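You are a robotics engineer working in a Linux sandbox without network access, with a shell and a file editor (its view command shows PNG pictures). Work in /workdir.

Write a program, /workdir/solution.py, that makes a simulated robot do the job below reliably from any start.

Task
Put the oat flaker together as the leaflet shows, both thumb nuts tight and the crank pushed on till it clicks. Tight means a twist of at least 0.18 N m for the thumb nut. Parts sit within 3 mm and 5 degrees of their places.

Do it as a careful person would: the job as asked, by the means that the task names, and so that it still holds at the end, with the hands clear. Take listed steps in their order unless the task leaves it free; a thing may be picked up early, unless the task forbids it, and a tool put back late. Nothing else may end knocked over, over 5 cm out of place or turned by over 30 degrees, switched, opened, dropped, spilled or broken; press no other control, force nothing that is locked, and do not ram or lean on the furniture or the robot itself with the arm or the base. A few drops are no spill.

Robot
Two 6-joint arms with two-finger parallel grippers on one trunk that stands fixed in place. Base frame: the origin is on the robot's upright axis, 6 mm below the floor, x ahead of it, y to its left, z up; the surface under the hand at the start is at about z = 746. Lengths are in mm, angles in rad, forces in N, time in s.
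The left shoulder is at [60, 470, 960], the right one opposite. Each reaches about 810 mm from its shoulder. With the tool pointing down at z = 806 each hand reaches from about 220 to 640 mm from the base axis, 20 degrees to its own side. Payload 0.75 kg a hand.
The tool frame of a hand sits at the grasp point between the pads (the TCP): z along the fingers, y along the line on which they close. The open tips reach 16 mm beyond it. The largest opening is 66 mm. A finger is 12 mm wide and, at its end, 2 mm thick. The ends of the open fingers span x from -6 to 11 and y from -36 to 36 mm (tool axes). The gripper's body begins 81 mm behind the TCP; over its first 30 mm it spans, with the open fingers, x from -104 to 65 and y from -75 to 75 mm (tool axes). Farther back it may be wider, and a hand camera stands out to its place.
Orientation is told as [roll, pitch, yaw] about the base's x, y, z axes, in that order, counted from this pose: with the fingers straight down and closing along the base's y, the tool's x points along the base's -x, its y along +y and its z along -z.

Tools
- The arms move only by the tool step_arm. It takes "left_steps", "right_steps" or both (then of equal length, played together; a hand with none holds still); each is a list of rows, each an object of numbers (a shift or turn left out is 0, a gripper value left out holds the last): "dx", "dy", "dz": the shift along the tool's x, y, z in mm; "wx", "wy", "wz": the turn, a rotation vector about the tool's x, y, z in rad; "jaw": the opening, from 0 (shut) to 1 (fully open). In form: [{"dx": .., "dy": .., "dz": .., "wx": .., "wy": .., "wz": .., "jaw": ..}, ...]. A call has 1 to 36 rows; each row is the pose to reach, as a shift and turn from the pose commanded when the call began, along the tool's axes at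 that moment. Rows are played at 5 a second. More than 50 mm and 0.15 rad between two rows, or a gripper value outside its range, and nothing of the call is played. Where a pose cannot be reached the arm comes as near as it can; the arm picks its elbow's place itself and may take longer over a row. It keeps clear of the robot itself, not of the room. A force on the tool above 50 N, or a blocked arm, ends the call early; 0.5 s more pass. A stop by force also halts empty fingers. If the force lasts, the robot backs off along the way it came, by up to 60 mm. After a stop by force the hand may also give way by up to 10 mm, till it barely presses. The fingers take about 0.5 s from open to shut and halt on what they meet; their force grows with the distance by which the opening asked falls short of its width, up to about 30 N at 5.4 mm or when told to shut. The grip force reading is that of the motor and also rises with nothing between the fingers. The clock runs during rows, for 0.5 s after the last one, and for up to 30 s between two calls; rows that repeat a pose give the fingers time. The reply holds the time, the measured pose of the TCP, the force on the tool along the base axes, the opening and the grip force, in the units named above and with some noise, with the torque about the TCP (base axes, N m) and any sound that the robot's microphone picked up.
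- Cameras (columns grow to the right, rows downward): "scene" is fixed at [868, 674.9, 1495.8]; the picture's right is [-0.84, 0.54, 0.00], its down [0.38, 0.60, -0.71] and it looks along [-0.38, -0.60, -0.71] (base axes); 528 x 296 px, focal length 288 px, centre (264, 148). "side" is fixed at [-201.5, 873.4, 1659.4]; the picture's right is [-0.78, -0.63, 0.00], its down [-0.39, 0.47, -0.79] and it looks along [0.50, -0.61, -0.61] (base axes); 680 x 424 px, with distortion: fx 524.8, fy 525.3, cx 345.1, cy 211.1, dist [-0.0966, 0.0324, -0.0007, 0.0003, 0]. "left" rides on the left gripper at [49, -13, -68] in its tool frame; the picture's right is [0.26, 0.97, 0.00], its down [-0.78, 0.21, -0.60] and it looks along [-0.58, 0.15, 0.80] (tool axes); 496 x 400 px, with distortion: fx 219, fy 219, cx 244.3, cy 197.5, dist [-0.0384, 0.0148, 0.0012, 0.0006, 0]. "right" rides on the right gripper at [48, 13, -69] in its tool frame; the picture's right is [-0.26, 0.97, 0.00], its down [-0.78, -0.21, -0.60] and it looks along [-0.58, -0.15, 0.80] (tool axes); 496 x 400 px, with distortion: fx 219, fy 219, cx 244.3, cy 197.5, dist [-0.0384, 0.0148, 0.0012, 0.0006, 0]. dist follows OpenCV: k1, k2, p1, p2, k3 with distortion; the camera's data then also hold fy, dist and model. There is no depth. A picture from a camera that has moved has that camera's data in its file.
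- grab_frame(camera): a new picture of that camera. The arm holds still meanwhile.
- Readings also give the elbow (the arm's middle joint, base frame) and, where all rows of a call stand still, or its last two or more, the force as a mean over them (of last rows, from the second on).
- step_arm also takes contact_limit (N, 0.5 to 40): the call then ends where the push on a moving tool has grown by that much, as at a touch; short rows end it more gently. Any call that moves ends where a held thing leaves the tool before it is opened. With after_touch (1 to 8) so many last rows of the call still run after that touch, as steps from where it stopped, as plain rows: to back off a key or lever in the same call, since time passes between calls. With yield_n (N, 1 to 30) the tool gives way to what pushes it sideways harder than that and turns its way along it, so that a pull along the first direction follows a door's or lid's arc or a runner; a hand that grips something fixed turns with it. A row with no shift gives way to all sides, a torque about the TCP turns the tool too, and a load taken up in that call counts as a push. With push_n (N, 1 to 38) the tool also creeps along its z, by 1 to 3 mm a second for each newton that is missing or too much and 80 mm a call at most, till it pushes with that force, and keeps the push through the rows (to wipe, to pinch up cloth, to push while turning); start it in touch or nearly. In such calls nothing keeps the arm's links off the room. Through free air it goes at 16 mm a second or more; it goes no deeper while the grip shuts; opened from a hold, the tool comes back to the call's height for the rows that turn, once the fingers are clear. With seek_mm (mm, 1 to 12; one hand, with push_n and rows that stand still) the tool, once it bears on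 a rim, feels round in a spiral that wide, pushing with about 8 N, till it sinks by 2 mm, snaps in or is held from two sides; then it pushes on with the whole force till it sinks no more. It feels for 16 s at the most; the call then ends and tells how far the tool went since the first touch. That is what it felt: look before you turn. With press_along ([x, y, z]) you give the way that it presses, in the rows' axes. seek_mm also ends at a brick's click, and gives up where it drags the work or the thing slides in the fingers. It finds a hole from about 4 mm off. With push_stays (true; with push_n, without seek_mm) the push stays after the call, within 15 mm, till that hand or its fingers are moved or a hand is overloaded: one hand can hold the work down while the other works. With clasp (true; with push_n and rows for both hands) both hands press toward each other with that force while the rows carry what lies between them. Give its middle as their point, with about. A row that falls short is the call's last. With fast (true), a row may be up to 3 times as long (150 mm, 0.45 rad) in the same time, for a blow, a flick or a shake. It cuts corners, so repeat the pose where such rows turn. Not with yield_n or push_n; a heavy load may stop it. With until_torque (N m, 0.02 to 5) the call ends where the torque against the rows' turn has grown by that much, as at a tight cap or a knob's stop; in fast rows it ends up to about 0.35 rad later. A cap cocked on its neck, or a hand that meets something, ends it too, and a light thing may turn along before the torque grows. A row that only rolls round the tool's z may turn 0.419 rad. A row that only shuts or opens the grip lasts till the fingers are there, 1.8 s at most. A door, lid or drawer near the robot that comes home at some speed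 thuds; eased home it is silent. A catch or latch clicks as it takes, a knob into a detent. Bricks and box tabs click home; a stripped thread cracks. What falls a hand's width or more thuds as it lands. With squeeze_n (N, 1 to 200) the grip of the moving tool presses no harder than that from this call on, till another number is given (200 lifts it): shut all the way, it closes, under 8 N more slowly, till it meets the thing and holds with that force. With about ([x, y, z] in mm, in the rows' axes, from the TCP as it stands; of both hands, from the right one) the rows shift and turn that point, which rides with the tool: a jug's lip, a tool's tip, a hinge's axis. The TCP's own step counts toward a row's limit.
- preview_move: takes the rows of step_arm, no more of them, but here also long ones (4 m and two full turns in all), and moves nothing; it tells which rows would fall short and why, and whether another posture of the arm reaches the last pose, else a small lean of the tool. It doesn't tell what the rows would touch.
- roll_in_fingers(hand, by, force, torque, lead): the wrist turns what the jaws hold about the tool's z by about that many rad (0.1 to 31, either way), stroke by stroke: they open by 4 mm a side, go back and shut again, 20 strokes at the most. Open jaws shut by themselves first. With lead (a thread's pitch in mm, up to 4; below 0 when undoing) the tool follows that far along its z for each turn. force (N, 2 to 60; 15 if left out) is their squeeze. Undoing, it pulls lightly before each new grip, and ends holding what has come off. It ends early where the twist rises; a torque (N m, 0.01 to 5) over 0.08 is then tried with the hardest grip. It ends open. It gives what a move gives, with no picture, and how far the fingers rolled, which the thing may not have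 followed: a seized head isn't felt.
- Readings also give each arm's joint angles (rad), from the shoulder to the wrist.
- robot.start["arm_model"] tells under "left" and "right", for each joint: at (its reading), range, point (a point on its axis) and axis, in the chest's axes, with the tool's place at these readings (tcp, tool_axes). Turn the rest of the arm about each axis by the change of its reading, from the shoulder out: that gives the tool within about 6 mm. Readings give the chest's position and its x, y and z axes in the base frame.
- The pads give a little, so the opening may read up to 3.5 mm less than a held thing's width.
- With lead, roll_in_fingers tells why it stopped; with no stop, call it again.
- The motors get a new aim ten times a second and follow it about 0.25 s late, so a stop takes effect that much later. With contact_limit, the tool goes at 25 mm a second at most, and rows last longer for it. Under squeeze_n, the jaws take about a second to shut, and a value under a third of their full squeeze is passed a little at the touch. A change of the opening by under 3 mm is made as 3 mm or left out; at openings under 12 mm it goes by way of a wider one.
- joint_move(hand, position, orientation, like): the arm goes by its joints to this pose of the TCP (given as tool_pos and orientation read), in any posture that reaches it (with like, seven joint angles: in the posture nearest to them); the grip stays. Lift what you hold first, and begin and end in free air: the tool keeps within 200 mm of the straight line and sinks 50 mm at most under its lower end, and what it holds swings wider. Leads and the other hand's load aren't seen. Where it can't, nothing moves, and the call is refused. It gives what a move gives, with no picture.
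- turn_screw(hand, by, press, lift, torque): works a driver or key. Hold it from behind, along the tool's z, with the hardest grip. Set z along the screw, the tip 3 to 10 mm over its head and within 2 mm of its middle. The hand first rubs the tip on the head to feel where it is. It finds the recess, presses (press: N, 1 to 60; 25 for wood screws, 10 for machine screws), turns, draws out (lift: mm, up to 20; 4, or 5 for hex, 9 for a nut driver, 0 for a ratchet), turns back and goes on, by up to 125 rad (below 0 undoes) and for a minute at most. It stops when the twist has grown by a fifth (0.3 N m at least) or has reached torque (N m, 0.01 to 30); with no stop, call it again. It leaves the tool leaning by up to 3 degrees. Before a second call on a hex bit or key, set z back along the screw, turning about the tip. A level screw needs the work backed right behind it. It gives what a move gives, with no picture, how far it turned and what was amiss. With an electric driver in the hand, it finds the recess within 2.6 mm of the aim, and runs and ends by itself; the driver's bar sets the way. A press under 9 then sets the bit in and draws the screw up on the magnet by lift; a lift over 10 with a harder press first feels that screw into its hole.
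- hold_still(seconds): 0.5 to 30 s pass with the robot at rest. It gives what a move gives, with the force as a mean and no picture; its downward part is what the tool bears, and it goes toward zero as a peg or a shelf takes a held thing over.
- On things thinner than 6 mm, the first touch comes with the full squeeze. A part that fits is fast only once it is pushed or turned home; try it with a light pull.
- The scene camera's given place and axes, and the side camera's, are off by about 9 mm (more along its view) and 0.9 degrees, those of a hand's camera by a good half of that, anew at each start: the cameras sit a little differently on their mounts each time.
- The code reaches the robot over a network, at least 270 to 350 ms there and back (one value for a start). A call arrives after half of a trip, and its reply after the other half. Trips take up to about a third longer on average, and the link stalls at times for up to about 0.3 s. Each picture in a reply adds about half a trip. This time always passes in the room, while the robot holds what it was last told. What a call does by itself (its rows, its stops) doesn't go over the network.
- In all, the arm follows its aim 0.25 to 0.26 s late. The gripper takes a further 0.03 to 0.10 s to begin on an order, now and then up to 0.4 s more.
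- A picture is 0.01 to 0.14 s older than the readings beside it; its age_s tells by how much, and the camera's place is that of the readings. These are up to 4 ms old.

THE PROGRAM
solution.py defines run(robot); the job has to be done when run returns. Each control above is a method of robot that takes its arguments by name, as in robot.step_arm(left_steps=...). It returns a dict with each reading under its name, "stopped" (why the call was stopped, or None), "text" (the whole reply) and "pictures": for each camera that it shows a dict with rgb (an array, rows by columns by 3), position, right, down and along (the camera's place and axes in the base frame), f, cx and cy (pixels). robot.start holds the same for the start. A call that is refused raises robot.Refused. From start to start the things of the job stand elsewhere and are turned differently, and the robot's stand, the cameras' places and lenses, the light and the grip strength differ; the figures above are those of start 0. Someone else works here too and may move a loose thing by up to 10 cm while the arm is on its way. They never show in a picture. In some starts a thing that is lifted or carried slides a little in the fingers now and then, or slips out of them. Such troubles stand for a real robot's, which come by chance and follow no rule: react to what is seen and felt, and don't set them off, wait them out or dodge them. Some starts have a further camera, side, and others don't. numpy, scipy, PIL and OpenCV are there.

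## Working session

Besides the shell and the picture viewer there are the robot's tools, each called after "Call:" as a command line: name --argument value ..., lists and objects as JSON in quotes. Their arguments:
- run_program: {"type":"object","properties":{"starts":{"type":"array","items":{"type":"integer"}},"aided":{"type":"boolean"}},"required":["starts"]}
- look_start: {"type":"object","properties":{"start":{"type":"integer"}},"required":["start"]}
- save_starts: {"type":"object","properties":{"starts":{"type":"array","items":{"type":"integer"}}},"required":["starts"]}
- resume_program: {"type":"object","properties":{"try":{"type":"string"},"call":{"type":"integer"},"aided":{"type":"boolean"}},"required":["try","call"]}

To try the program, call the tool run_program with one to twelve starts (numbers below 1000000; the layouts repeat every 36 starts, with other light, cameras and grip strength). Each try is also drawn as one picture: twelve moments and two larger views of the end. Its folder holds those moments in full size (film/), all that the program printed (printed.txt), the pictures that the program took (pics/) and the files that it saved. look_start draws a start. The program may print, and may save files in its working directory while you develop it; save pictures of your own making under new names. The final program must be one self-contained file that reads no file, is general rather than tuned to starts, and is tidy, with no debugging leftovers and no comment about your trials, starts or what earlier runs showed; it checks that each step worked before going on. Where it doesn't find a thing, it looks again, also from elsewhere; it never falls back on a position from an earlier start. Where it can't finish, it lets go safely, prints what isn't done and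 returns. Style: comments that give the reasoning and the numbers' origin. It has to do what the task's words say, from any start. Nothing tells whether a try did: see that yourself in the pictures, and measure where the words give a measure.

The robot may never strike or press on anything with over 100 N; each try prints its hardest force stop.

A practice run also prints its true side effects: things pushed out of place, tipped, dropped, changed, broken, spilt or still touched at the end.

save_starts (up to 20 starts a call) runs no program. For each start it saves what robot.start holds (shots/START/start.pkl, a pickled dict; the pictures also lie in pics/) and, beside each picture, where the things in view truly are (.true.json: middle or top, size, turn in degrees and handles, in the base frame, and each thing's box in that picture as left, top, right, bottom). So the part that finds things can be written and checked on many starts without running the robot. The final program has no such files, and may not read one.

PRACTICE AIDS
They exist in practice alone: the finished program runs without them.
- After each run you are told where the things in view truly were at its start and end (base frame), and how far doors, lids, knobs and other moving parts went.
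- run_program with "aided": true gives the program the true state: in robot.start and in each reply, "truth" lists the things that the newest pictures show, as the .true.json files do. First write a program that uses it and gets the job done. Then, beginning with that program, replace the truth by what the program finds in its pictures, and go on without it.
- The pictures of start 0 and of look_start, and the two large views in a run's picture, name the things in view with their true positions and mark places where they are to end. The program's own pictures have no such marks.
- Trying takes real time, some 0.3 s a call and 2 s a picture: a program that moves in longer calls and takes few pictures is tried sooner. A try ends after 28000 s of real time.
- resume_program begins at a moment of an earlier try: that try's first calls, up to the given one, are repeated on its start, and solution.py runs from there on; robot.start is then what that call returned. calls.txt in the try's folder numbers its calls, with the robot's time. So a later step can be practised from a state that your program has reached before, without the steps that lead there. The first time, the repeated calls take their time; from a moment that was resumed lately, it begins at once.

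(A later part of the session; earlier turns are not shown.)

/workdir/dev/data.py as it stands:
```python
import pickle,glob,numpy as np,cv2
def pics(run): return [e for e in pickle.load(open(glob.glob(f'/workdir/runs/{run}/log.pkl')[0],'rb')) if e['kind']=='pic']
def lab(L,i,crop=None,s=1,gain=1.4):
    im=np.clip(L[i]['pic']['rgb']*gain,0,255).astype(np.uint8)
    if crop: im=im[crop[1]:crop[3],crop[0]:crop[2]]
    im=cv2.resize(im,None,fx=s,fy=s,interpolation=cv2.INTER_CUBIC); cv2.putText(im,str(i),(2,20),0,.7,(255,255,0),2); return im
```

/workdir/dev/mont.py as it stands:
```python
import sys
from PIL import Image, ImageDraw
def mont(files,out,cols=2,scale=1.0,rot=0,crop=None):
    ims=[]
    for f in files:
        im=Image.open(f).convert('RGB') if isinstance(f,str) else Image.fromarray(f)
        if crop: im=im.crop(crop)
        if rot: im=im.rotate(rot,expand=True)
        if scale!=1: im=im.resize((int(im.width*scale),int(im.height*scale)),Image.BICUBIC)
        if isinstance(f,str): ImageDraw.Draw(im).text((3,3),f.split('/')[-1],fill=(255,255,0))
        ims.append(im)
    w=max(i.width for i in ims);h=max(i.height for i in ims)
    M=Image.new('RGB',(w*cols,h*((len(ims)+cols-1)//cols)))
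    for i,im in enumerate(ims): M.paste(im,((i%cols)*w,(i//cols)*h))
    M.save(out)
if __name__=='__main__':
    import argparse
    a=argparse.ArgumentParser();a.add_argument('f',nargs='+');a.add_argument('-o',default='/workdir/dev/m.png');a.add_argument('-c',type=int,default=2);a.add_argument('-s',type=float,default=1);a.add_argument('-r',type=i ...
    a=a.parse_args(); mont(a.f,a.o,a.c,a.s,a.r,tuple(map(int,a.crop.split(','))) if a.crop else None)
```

View /workdir/start0/pics/000_side.png

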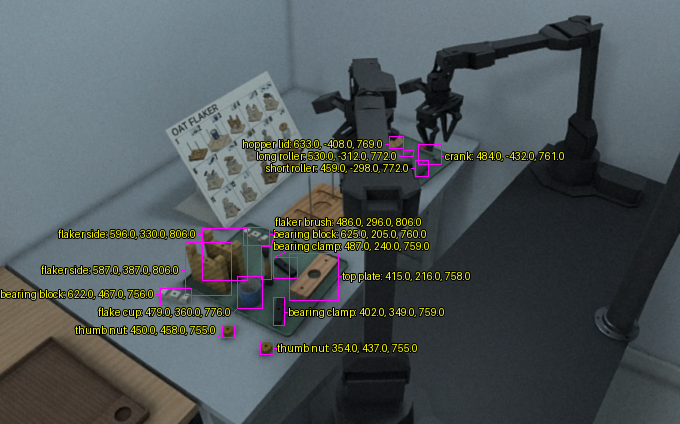

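```bash
cd /workdir; f=runs/035_start13/log.txt; grep -E "size|TAKE|TROUBLE|grip |FORGET" $f | head -30 | cut -c1-150; n=$(grep -n "TAKE cup" $f | sed -n 2p | cut -d: -f1); sed -n $n,$((n+40))p $f | grep -vE "match (side|block|clamp|plate|nut|long|short|base|tray|brush|lid|hopper|crank)" | cut -c1-170; grep -n '"cup"' src/e_parts.py
```

```text
  49  140.0 size 0.99
  49  140.0 TAKE cup left cost 0.9 tilt 37 w 54.3 spot None
  51  148.6 FORGET cup
  51  148.6 TROUBLE things are not where they were
  55  160.4 TAKE cup left cost 5.1 tilt 46 w 54.2 spot [351.  79. 753.]
  61  177.1   grip left 0.0 -> 49.6
  61  177.1 TROUBLE the fingers closed to 50 mm on the cup
  62  179.6   grip left 59.6 -> 59.6
  63  183.0 TAKE cup left cost 5.2 tilt 56 w 54.3 spot [351.  79. 753.]
  69  202.5   grip left 0.0 -> 49.1
  69  202.5 TROUBLE the fingers closed to 49 mm on the cup
  70  204.7   grip left 59.1 -> 59.1
  71  208.1 TAKE cup left cost 6.2 tilt 55 w 54.2 spot [351.  79. 753.]
  77  226.4   grip left 0.0 -> 49.1
  77  226.4 TROUBLE the fingers closed to 49 mm on the cup
  78  228.5   grip left 59.1 -> 59.1
  79  231.8 TAKE cup left cost 6.2 tilt 56 w 54.3 spot [351.  79. 753.]
  85  248.7   grip left 0.0 -> 48.8
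  85  248.7 TROUBLE the fingers closed to 49 mm on the cup
  86  250.8   grip left 58.8 -> 58.9
  87  254.1 TAKE cup left cost 6.2 tilt 55 w 54.3 spot [351.  79. 753.]
  93  270.0   grip left 0.0 -> 49.5
  93  270.0 TROUBLE the fingers closed to 50 mm on the cup
  94  272.2   grip left 59.5 -> 59.5
  95  275.4 TAKE cup left cost 6.8 tilt 41 w 54.2 spot [320. -58. 753.]
 102  298.3   grip left 0.0 -> 49.1
 102  298.3 TROUBLE the fingers closed to 49 mm on the cup
 103  300.0   grip left 59.1 -> 59.1
 104  303.4 TAKE cup left cost 5.5 tilt 54 w 54.3 spot [351.  79. 753.]
 111  325.9   grip left 0.0 -> 49.3
  55  160.4 TAKE cup left cost 5.1 tilt 46 w 54.2 spot [351.  79. 753.]
  56  168.6   move left v42 to [377.4 368.8 803.6] err [ 1.2  1.5 -2.2] [ 0.1 -0.4 -0.1] w 66.0 F [0.8, -1.0, 3.1]
  57  168.6 PIC 26 left
  57  168.6   TRUTH flake cup [352.0, 345.0, 762.0] yaw -94.00 tilt 0 [736.0, 788.0]
  57  168.6   match cup share 0.53 len 305 seen 0.99 sur 1.0 [0.72 2.67 0.48] [-1.83  4.04 -0.59]
  58  172.1   move left v6 to [367.3 359.7 775.2] err [-0.8  1.4  0.1] [ 0.  -0.1 -0.1] w 66.0 F [-7.7, 1.0, 3.8]
  59  172.1 PIC 27 left
  59  172.1   TRUTH flake cup [352.0, 345.0, 762.0] yaw -94.00 tilt 0 [736.0, 788.0]
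  59  172.1   match cup share 0.51 len 395 seen 1.00 sur 3.6 [-0.03 -0.09 -1.77] [0.21 0.04 0.2 ]
  59  172.1   match cup share 0.52 len 395 seen 1.00 sur 1.0 [-0.02 -0.11 -1.99] [0.19 0.12 0.35]
  59  172.1   match cup share 0.62 len 375 seen 1.00 sur 1.1 [ 3.12 -0.51  0.57] [ 2.1   1.21 -0.73]
  60  175.3   move left v6 to [363.3 352.1 753.8] err [ 1.4  0.8 -0.2] [ 0.  -0.2 -0.1] w 66.0 F [1.8, 1.1, 2.9]
  61  177.1   grip left 0.0 -> 49.6
  61  177.1 TROUBLE the fingers closed to 50 mm on the cup
  62  179.6   grip left 59.6 -> 59.6
  63  183.0   move left v6 to [378.7 369.1 803.8] err [ 0.5 -0.3  0.4] [ 0.1 -0.2 -0.1] w 59.6 F [-2.4, -1.0, -5.2]
  63  183.0 CHECKPOINT attempt cup cpu 48
  63  183.0 TAKE cup left cost 5.2 tilt 56 w 54.3 spot [351.  79. 753.]
  64  193.5   move left v42 to [370.5 372.7 806.3] err [ 0.  -0.1 -0.2] [ 0.1 -0.1  0. ] w 65.6 F [-5.6, -0.9, 4.0]
  65  193.5 PIC 28 left
  65  193.5   TRUTH flake cup [352.0, 344.0, 762.0] yaw -94.00 tilt 0 [736.0, 788.0]
  65  193.5   match cup share 0.33 len 417 seen 1.00 sur 1.8 [-1.01  3.63 -0.16] [-2.6  -4.06  1.37]
  65  193.5   match cup share 0.32 len 420 seen 1.00 sur 1.6 [-0.98  3.5  -0.21] [-2.35 -3.87  0.61]
  65  193.5   match cup share 0.40 len 310 seen 0.71 sur 2.0 [-0.94  7.85 -4.43] [-0.16 -4.65 -8.03]
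  66  197.1   move left v6 to [366.3 365.8 773. ] err [ 0.3 -0.3 -0.3] [ 0.3 -0.4 -0.1] w 65.6 F [-5.3, 0.9, 3.6]
  67  197.1 PIC 29 left
  67  197.1   TRUTH flake cup [352.0, 344.0, 762.0] yaw -94.00 tilt 0 [736.0, 788.0]
  67  197.1   match cup share 0.55 len 295 seen 0.70 sur 2.7 [ 0.01 -2.73 -0.41] [-0.38  0.03  5.37]
  68  200.5   move left v6 to [360.6 354.  753.1] err [ 0.2 -0.7 -0.2] [-0.1  0.  -0. ] w 65.6 F [2.6, 1.2, 5.2]
  69  202.5   grip left 0.0 -> 49.1
  69  202.5 TROUBLE the fingers closed to 49 mm on the cup
  70  204.7   grip left 59.1 -> 59.1
  71  208.1   move left v6 to [369.8 377.7 801.9] err [1.2 0.4 0.2] [ 0.2 -0.1  0.1] w 59.1 F [-2.9, -1.5, -5.4]
  71  208.1 CHECKPOINT attempt cup cpu 52
95:    "cup": Shape().lathe([(24, 0), (27.9, 52)]).ring(0 * Z, 24, -Z).ring(52 * Z, 27.9).ring(52 * Z, 24.8, hole=2),
102:MASS = {"side": .12, "block": .03, "clamp": .03, "plate": .07, "nut": .05, "cup": .06, "brush": .015,
107:SYMMETRY = {"side": (Z, 2), "block": (Z, 2), "clamp": (Z, 2), "plate": (Z, 2), "nut": (Z, 0), "cup": (Z, 0),
120:          "cup": [86 * X, 180 * X], "brush": [89 * X], "hopper": [57 * X, 90 * X, 180 * X],
```

```bash
cd /workdir; sed -n 52,130p src/j_scout.py; sed -n 200,337p src/j_scout.py; sed -n 114,186p src/e_parts.py; sed -n 134,171p src/g_search.py
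```

```text
                belief.accept(match, M, H, 1.0)
                self.seated[hand] += 1

    def refresh(self, arm, pic, body, *extras):
        """Takes in a body if the picture shows it where it is expected or, clearly better, within a further doubt.

        Gives True if so, False if it is plainly not there, and None if the picture can't tell.
        """
        usual, first = LOOKS[body.kind][2], self.belief.match(arm.hand, pic, body)

        def worth(match):
            fair = match.share > .7 * usual and match.length > (45 if match.seen > .2 else 450) and match.surprise < 5
            return match.all_round * min(1, 1.2 * match.length / max(first.length, 1)) if fair else -1

        best, doubt = first, np.zeros(6)
        for extra in extras if body.hand or first.seen > .4 or first.length > 450 else ():
            if worth(best) < .9 * usual:
                match = self.belief.match(arm.hand, pic, body, extra, tries=8)
                if worth(match) > worth(best) + .12:
                    best, doubt = match, extra
        if worth(best) >= 0:
            self.belief.loosen(body, doubt)
            self.belief.take(arm.hand, body, best)
            return True
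        return False if first.seen > .6 and first.length > 60 and first.all_round < .5 * usual else None

    def track_flaker(self, arm, pic):
        """The base stands loose, so where it isn't as expected it may have slid, with all that is on it."""
        slid = (7, 7, .1, .001, .001, .07)
        match = self.belief.match(arm.hand, pic, self.base, slid, tries=8)
        if match.share > .55 and match.all_round > .45 and match.seen > .35 and match.surprise < 5:
            self.belief.jolt(self.flaker, slid)
            self.belief.take(arm.hand, self.base, match)
            return True
        return False

    def find_flaker(self, arm):
        """Seeks the base from above, up to 140 mm from where it was."""
        belief, start = self.belief, self.base.T
        for turn, tilt in ((0, 20), (-.7, 25), (.5, 10), (-.3, 40)):
            for view in self.outlook(arm, self.base.T[:3, 3], 380, turn, tilt, bare=True):
                rough = view.guesses("base", np.eye(4), spots_about(start, (140, 140), 7),
                                     yaw_of(start) + np.arange(-54, 55, 6) * DEG, np.ones_like(view.colour["warm"]))
                for T in distinct(self.base.shape, rough, 8) + [start]:
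                    motion = T @ inv(self.base.T)
                    for body in self.flaker:
                        body.T = motion @ body.T
                    if self.track_flaker(arm, view.pic):
                        self.strayed = False
                        return
        raise Trouble("the base is not to be seen")

    def glance(self, arm):
        """A picture, with the camera's place checked against the flaker's large parts."""
        pic, marks = arm.look(), [body for body in self.flaker if body.kind in ("side", "plate")]
        self.check_seat(arm, pic)
        there = self.refresh(arm, pic, self.base)
        if not any([there or self.track_flaker(arm, pic)] + [self.refresh(arm, pic, body) for body in marks]):
            matches = [self.belief.match(arm.hand, pic, body) for body in [self.base] + marks]
            length, found = sum(m.length for m in matches), sum(m.length * m.share for m in matches)
            self.strayed |= there is False or length > 500 and found < .22 * length
        return pic

    def review(self, arm, pic):
        """Checks the loose things near the camera, which may have been shoved or turned; forgets those that are gone."""
        eye = self.belief.camera(arm.hand)[:3, 3]
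        for body in sorted(self.trays + self.loose, key=lambda b: -b.shape.radius):
            if np.linalg.norm(body.T[:3, 3] - eye) < 300 + body.shape.radius:
                if self.refresh(arm, pic, body, (8, 8, 2, .01, .01, .04), (5, 5, 3, .05, .05, .25)) is False:
                    self.forget(body)

    def confirm(self):
        if self.lost_at is not None or self.strayed:
            raise Trouble("things are not where they were")

    def forget(self, body):
        self.lost_at = self.belief.where(body)[:3, 3]
        self.belief.bodies.remove(body)

        return T if cover > .15 else self.room.frame @ pose((-30, SIDE[hand] * 320, -BASE_HIGH))

    def seek(self, views, kind, fallen):
        """Finds as many parts of a kind as are missing, on the table and the trays; gives the doubtful ones."""
        # small parts may stand aslant on a tray's rim
        shape, lean = SHAPES[kind], .2 if kind in ("nut", "cup") else .1 if fallen else .05
        spread, hunches = (4, 4, 3, lean, lean, .15), []
        for view in views[::-1]:
            if not self.lacks(kind):
                break
            if (kind, fallen) not in view.leads:
                under = level(view.camera[:3, 3] + 100 * view.camera[:3, 2])
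                spots = spots_about(under, (340, 340), 4 if shape.radius < 40 else 6)
                # the cradles hold the rollers 4 mm above the floor
                spots[:, 2] = self.floor_under(spots) + 4 * ("roller" in kind)
                spots = spots[carry(inv(self.room.frame), spots)[:, 0] > -240]
                free = view.unexplained([self.base] * fallen)
                rough = [guess for rest, yaws in rests(kind, self.belief.size, fallen)
                         for guess in view.guesses(kind, rest, spots, yaws, free)]
                view.leads[kind, fallen] = [T for T in distinct(shape, rough, 8 if fallen else 5)
                                            if Sighting(kind, T, spread, [view]).merit > .3]
            order = sorted(views, key=lambda other: other is not view)
            sightings = [Sighting(kind, T, spread, order) for T in view.leads[kind, fallen]]
            # some parts look much the same upside down, which is far less likely
            for best in sorted(sightings, key=lambda s: -s.merit - .15 * upright(kind, s.T)):
                if best.merit > .4 and self.lacks(kind) and self.room.free(shape, best.T, self.trays) > -3:
                    if best.merit > .72:
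                        self.admit(best, order)
                    else:
                        hunches.append(best)
        return hunches

    def admit(self, sighting, views):
        """Pictures tell a small part's tilt poorly, so it counts as lying flat unless it plainly leans, as on a rim."""
        kind, middle = sighting.kind, carry(sighting.T, SHAPES[sighting.kind].middle)
        beyond = [(np.abs(carry(inv(tray.T), middle)[:2]) - TRAY * self.belief.size).max() for tray in self.trays]
        by_rim = any(abs(distance + 3) < SHAPES[kind].radius + 6 for distance in beyond)
        flat = Sighting(kind, levelled(kind, sighting.T), (4, 4, 3, .01, .01, .1), views)
        if flat.merit > sighting.merit - (.12 if by_rim else .3):
            self.reconsider(self.belief.add(Body(kind, flat.T), (3, 3, 2, .015, .015, .05)), views)
        else:
            self.belief.add(Body(kind, sighting.T), (3, 3, 2, .12, .12, .05))

    def reconsider(self, body, views, line=Z, width=0.0):
        """Says whether the views, and the part's width along that line, show it to lie on another face."""
        if body.kind not in TWINS:
            return False
        kind, size, (height, turns) = body.kind, self.belief.size, TWINS[body.kind]
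        twins = [body.T @ tipped(np.eye(4), height * size * Z, turn * DEG * X) for turn in turns]
        twins = [body.T] + [T for T in twins if np.linalg.norm(gap(levelled(kind, T), T)[3:]) < .5]
        sightings = [Sighting(kind, T, (2, 2, 2, .03, .03, .05), views, [body]) for T in twins]
        # a part that is gripped askew seems wider than it is, but none seems narrower
        excess = [width - np.ptp(carry(T, body.shape.hull * size) @ line) for T in twins]
        felt = np.interp(excess, (-1.6, -.8, .6, 1.2), (.3, 1.25, 1.25, 1))
        best = np.argmax([max(s.proof + 50, 10) * fit * (1 + .1 * upright(kind, s.T) + .03 * (s is sightings[0]))
                          for s, fit in zip(sightings, felt)])
        LOG('TWINS', kind, best, [int(s.proof) for s in sightings], felt)
        if best:
            body.T = sightings[best].T
            self.belief.open(body, (3, 3, 2, .015, .015, .15))
        return best > 0

    def outlook(self, arm, point, distance, turn, tilt, bare=False):
        """A view of the point from above all that is not yet found, in a list; none if there is no way.

        Unless it is `bare`, what is known is checked in it.
        """
        self.room.unseen = 50 + max([SHAPES[kind].high[2] for kind in filter(self.lacks, KIT)] + [210 * bare])
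        try:
            arm.view(point, distance, yaw_of(self.room.frame) - arm.heading(point) + SIDE[arm.hand] * turn, tilt * DEG)
        except NoWay:
            return []
        finally:
            self.room.unseen = 0
        pic = arm.look() if bare else self.glance(arm)
        if not bare:
            self.review(arm, pic)
        return [View(self.belief, arm.hand, pic)]

    def survey(self, hand, kinds, near=None):
        """Looks about a point, or that side's tray, till no part of these kinds is missing; says if none is."""
        arm, views, inspected = self.arms[hand], [], []
        self.arms[OTHER[hand]].park()
        outlooks = [(-100, -70, -.3, 0), (-100, 100, .2, 0), (80, 100, .4, 10), (80, -70, -.4, 10), (-10, 10, .9, 25),
                    (-10, 10, -.8, 25), (-170, 10, 0, -10), (170, 10, 0, 15), (-20, -170, -.6, 5), (-20, 200, .6, 5)]
        if near is not None:
            outlooks = [(0, 0, -.4, 5), (0, 0, .6, 15)] + outlooks
        for i, (ahead, out, turn, tilt) in enumerate(outlooks):
            tray = self.seek_tray(views if i >= 4 else [], hand)
            point = (tray[:3, 3] if near is None else near) + self.room.frame[:3, :3] @ [ahead, SIDE[hand] * out, 0]
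            views = views[-5:] + self.outlook(arm, point, 300, turn, tilt)
            if i >= 3:
                self.seek_tray(views, hand)
            if i < 1 or i < 6 and not self.of_kind(hand + " tray"):
                continue
            fallen = near is not None or i >= 7
            hunches = [hunch for kind in kinds for hunch in self.seek(views, kind, fallen)]
            for hunch in sorted(hunches, key=lambda h: -h.merit):
                point = hunch.T[:3, 3]
                if (self.lacks(hunch.kind) and self.room.free(SHAPES[hunch.kind], hunch.T, self.trays) > -3
                        and len(inspected) < i + 2 and all(np.linalg.norm(point - p) > 25 for p in inspected)):
                    inspected.append(point)
                    close = self.outlook(arm, point, 190, -.5, 5) + self.outlook(arm, point, 190, .5, 15)
                    for kind in kinds:
                        self.seek(close, kind, fallen)
            if not any(map(self.lacks, kinds)):
                return True
        return False

    def find_again(self):
        """Seeks what is missing: first where something was lost, then about the trays and the base."""
        places = [(KIT[kind][0], None) for kind in filter(self.lacks, KIT)][:1]
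        if self.lost_at is not None and len(self.trays) == 2:
            places.insert(0, ("left" if self.lost_at[1] > 0 else "right", np.r_[self.lost_at[:2], self.room.table]))
        places += [(hand, self.on_base(-BASE_HIGH * Z)) for hand in HANDS] + [(hand, None) for hand in HANDS]
        for hand, near in places:
            if any(map(self.lacks, KIT)):
                self.survey(hand, list(filter(self.lacks, KIT)), near)
        self.lost_at = None

    def watch(self, arm, body):
        """Takes an idle arm's camera to where it best sees a part on the flaker, from its own side or the front."""
        T, size, camera = self.belief.where(body), self.belief.size, self.belief.camera(arm.hand)
        covers = [(shape, inv(camera @ U), scale) for shape, U, scale, _ in self.belief.covers(arm.hand, [body])]
        # what matters is the end of the part that goes in first
        points = body.shape.filling[np.argsort(np.linalg.norm(body.shape.filling, axis=1))[:40]]
        points = carry(T, points * size)

        def toll(place):
            hidden = [shape.hides(carry(back, place[:3, 3]) / scale, carry(back, points) / scale)
                      for shape, back, scale in covers]
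            return 5 * np.any(hidden, 0).mean()

        turn = yaw_of(self.base.T) - SIDE[arm.hand] * 65 * DEG - arm.heading(T[:3, 3])
        with contextlib.suppress(NoWay):
            arm.view(.8 * T[:3, 3] + .2 * self.base.T[:3, 3], 170 + body.shape.radius, turn, 45 * DEG, toll=toll)




# How a part lies when laid out (the crank flat, nuts also aslant on a tray's rim), and how
# else it may after a fall: turns from upright, in degrees.
LAID_OUT = {"crank": [-90 * Y], "nut": [0 * X, 35 * X]}
FALLEN = {"side": [90 * X, 90 * Y], "block": [90 * X, 180 * X], "clamp": [90 * X], "nut": [90 * X, 180 * X],
          "cup": [86 * X, 180 * X], "brush": [89 * X], "hopper": [57 * X, 90 * X, 180 * X],
          "lid": [149 * X, 180 * X], "crank": [90 * Y]}


def rests(kind, size, fallen=False):
    """The ways in which a part can lie: its pose over a spot, and the yaws that differ."""
    shape, (axis, steps), found = SHAPES[kind], SYMMETRY[kind], []
    for turn in LAID_OUT.get(kind, [0 * X]) + FALLEN.get(kind, []) * fallen:
        R = rot(turn * DEG)
        foot = np.r_[(R @ shape.middle)[:2], (shape.hull @ R[2]).min()]
        step = min(30 * DEG, 9 / shape.radius)
        period = 2 * math.pi if abs(R[2] @ axis) < .99 else 2 * math.pi / steps if steps else step
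        found.append((pose(-foot * size, R), np.arange(0, period, step)))
    return found


def square_rests(kind, size):
    return [(rest, yaws) for rest, yaws in rests(kind, size, True) if np.abs(rest[2, :3]).max() > .99]


def tipped(T, centre, turn):
    return pose(centre, rot(turn)) @ shifted(T, -centre)


def levelled(kind, T):
    """A part's pose after it has tipped onto its nearest face."""
    ups = np.concatenate([turned(rest, *SYMMETRY[kind])[:, 2, :3] for rest, _ in square_rests(kind, 1)])
    up = T[:3, :3] @ ups[np.argmax(ups @ T[2, :3])]
    return tipped(T, carry(T, SHAPES[kind].middle), unit(np.cross(up, Z)) * math.acos(min(1, up[2])))


def upright(kind, T):
    return T[2, :3] @ rests(kind, 1)[0][0][2, :3] > .7


# Parts that look much alike on another face: the height of the axis along x, and the turns about it in degrees.
TWINS = {"nut": (11.5, [180]), "clamp": (CLAMP_HIGH / 2, [90, -90]), "block": (BLOCK_HIGH / 2, [90, -90, 180])}


def finger_pose(sign, opening):
    return pose(sign * opening / 2 * Y, np.diag([1., sign, 1]))


# A finger in the tool frame, y counted from the inside of its tip.  The fingers part by 5
# degrees from the tips back.  The three edges are those that the hand's camera always sees.
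TIP_FAR, TIP_NEAR, TIP_BACK = np.array([-1.6, 0, 16.3]), np.array([8.1, 0, 16.3]), np.array([8.1, 2.1, 16.3])
INNER_END, OUTER_END = np.array([-22.1, 5.6, -40.6]), np.array([14.6, 15.8, -15.6])
FINGER = (Shape().solid([TIP_FAR, TIP_NEAR, TIP_BACK, TIP_FAR + 2.1 * Y, OUTER_END, (-13, 15.8, -15.6), INNER_END,
                         (19, 5.2, -36), (19, 25, -36), (-22, 27, -40.6)])
          .solid([(x, y, z) for y in (6, 28) for x, z in [(-22, -40), (19, -35), (27, -41), (31, -49), (29, -56),
                                                          (21, -80), (-21, -80), (-25, -54)]]).done())
# the rail, the motor and wrist, the housing on the far side and the camera
PALM = (Shape().box((-22, 22), (-76, 76), (-107, -79)).box((-35, 35), (-34, 34), (-230, -107))
        .box((-120, -35), (-23, 23), (-146, -98)).box((20, 65), (-24, 24), (-95, -71)).done(10))
# The robot's own deck, which overhangs the table when the robot stands close, and the arms' feet on it.
DECK = (Shape().box((-200, 185), (-610, 610), (785, 835)).box((0, 145), (405, 535), (835, 1000))
        .box((0, 145), (-535, -405), (835, 1000)).done(500))


def open_fingers():
    s = Shape(1).box((0, 1), (0, 1), (-200, -199))
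    for sign in (1, -1):
        for a, b in ((TIP_FAR, INNER_END), (TIP_BACK, OUTER_END), (TIP_FAR, TIP_NEAR)):
            s.line(*carry(finger_pose(sign, 66), [a, b]), -Z, Z)
    return s.done()


class Sighting:
    """A thing's pose as several views have it together, and how well they bear it out.

    A look-alike in one picture, such as a nut for the brush seen from above, fails in the others.
    """

    CAMERA = np.diag(np.array([1.2, 1.2, 1.2, .004, .004, .004]) ** 2)  # what the arm's play leaves open

    def __init__(self, kind, T, spread, views, but=()):
        self.kind, shape, P, tally = kind, SHAPES[kind], np.diag(np.square(spread)), [np.zeros(3)]
        self.proof = 0.0  # px of edge found, beyond what a look-alike would give
        for view in views:
            match = view.match(shape, T, P + self.CAMERA, but)
            self.proof += (match.share - .38) * match.length
            if match.seen > .2:
                # a view counts by how much of the thing it shows
                tally.append(min(match.seen, 1) ** 2 * np.array([1, match.all_round, view.paint(kind, match, but)]))
                if match.share > .6 * LOOKS[kind][2]:
                    R = both(view.camera[:3, :3])
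                    info = R @ match.info[:6, :6] @ R.T
                    info = np.linalg.solve(np.eye(6) + info @ self.CAMERA, info)
                    P = np.linalg.solve(np.eye(6) + P @ info, P)
                    T = nudge(T, P @ info @ gap(view.camera @ match.T, T))
        self.T, self.weight = T, np.sum(tally, 0)[0]
        self.share, self.paint = np.sum(tally, 0)[1:] / max(self.weight, 1e-6)
        # little seen is little proof
        self.merit = (self.share / LOOKS[kind][2] - .17 / max(self.weight, .1)) * (self.paint > LOOKS[kind][1])
        if "roller" in kind:
            ends = [np.mean([b for view in views for b in view.streaks(T, y)] or [np.nan]) for y in (-81, 81)]
            if ends[1] > .5 or (ends[0] < .5 if kind == "long roller" else ends[0] > .5):
                self.merit = 0


def spots_about(centre, half, step):
    grid = np.mgrid[-half[0]:half[0] + 1:step, -half[1]:half[1] + 1:step].reshape(2, -1).T
    return carry(centre, np.c_[grid, np.zeros(len(grid))])
```

```bash
cd /workdir/dev; cat t36.py; cat ed.py; cat core.py | head -20
```

```text
from sh import *
import re
out=[]
core.LOG=lambda *a: out.append(a) if a[0]=='TWINS' else None
for run in sys.argv[1:]:
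    L=open('/workdir/runs/%s/log.txt'%run).read().split('\n')
    for i,l in enumerate(L):
        m=re.search(r'TAKE (%s) '%os.environ.get('K','nut|clamp|block')+'',l)
        if not m: continue
        kind=m[1]; P=[]; w=None; tr=[]
        for k in L[i+1:i+80]:
            if 'TROUBLE' in k or 'TAKE' in k: break
            if ' PIC ' in k: P.append(int(k.split()[3]))
            if 'TRUTH' in k: tr.append((np.array(eval(re.search(r'\[.*?\]',k)[0])),re.search(r'tilt (\S+)',k)[1]))
            g=re.search(r'grip \w+ 0.0 -> (\S+)',k)
            if g: w=float(g[1]); break
        if w is None or len(P)<2: continue
        views=[]
        for n in P[-2:]:
            pic,hand,job=shot(run,n); sc=job.scout; arm=job.arms[hand]; arm.look=lambda:pic
            body=min([b for b in sc.loose if b.kind==kind],key=lambda b:np.linalg.norm(b.T[:3,3]-arm.tool[:3,3]))
            flat=levelled(kind,body.T)
            t=min(tr,key=lambda t:np.linalg.norm(t[0]-body.T[:3,3]))[1] if tr else '?'
            if t in('0','90','180'): body.T=flat
            sc.glance(arm); sc.review(arm,pic); views.append(View(job.belief,hand,pic))
        if body not in job.belief.bodies: print(run,kind,P,'lost'); continue
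        views[0].belief=job.belief
        was=math.acos(np.clip(body.T[2,2],-1,1))/DEG
        r=sc.reconsider(body,views,arm.tool[:3,1],w+.45)
        print(run[4:],kind,P,'truth',t,'was %.0f'%was,'->',int(math.acos(np.clip(body.T[2,2],-1,1))/DEG) if r else '',*out[-1][3:],'w %.1f'%((w+.45)/job.belief.size),'<<<<'*int(r),flush=True)
def sub(f,a,b,n=1):
    f='/workdir/src/'+f if '/' not in f else f
    s=open(f).read(); assert s.count(a)>=1,(f,a); open(f,'w').write(s.replace(a,b,n))
def between(f,a,b,new):
    """replace from the start of a up to the start of b (None: the end)"""
    f='/workdir/src/'+f if '/' not in f else f
    s=open(f).read(); i=s.index(a); j=len(s) if b is None else s.index(b,i); open(f,'w').write(s[:i]+new+s[j:])
import glob,sys
import os; os.environ["OMP_NUM_THREADS"]=os.environ["OPENBLAS_NUM_THREADS"]="1"
sys.path.insert(0,'/workdir/dev')
for f in sorted(glob.glob('/workdir/src/*.py')): exec(compile(open(f).read(),f,'exec'))
from data import pics,lab
from mont import mont
import json,pickle,time
SC=np.array(json.load(open('/workdir/dev/scales.json')))*.9627
np.set_printoptions(precision=2,suppress=True,linewidth=180)
def draw(pic,lines,s=2,crop=None,gain=1.3,text=''):
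    im=cv2.resize(np.clip(pic.rgb*gain,0,255).astype(np.uint8),None,fx=s,fy=s,interpolation=cv2.INTER_CUBIC)
    for l in lines:
        if l is None or not l.length: continue
        f=getattr(l,'found',np.ones(len(l.uv))*-1)
        for uv,k in zip(l.uv,f):
            u,v=np.round((uv+.5)*s-.5).astype(int); r=0 if s<3 else 1
            cv2.circle(im,(u,v),r,(0,255,255) if k<0 else (0,255,0) if k>.35 else (255,0,0),-1)
    if crop is not None:
        x0,y0,w,h=crop; x0=int(np.clip(x0,0,pic.w-w)); y0=int(np.clip(y0,0,pic.h-h)); im=im[y0*s:(y0+h)*s,x0*s:(x0+w)*s].copy()
    cv2.putText(im,text,(3,16),0,.55,(255,255,0),1)
```

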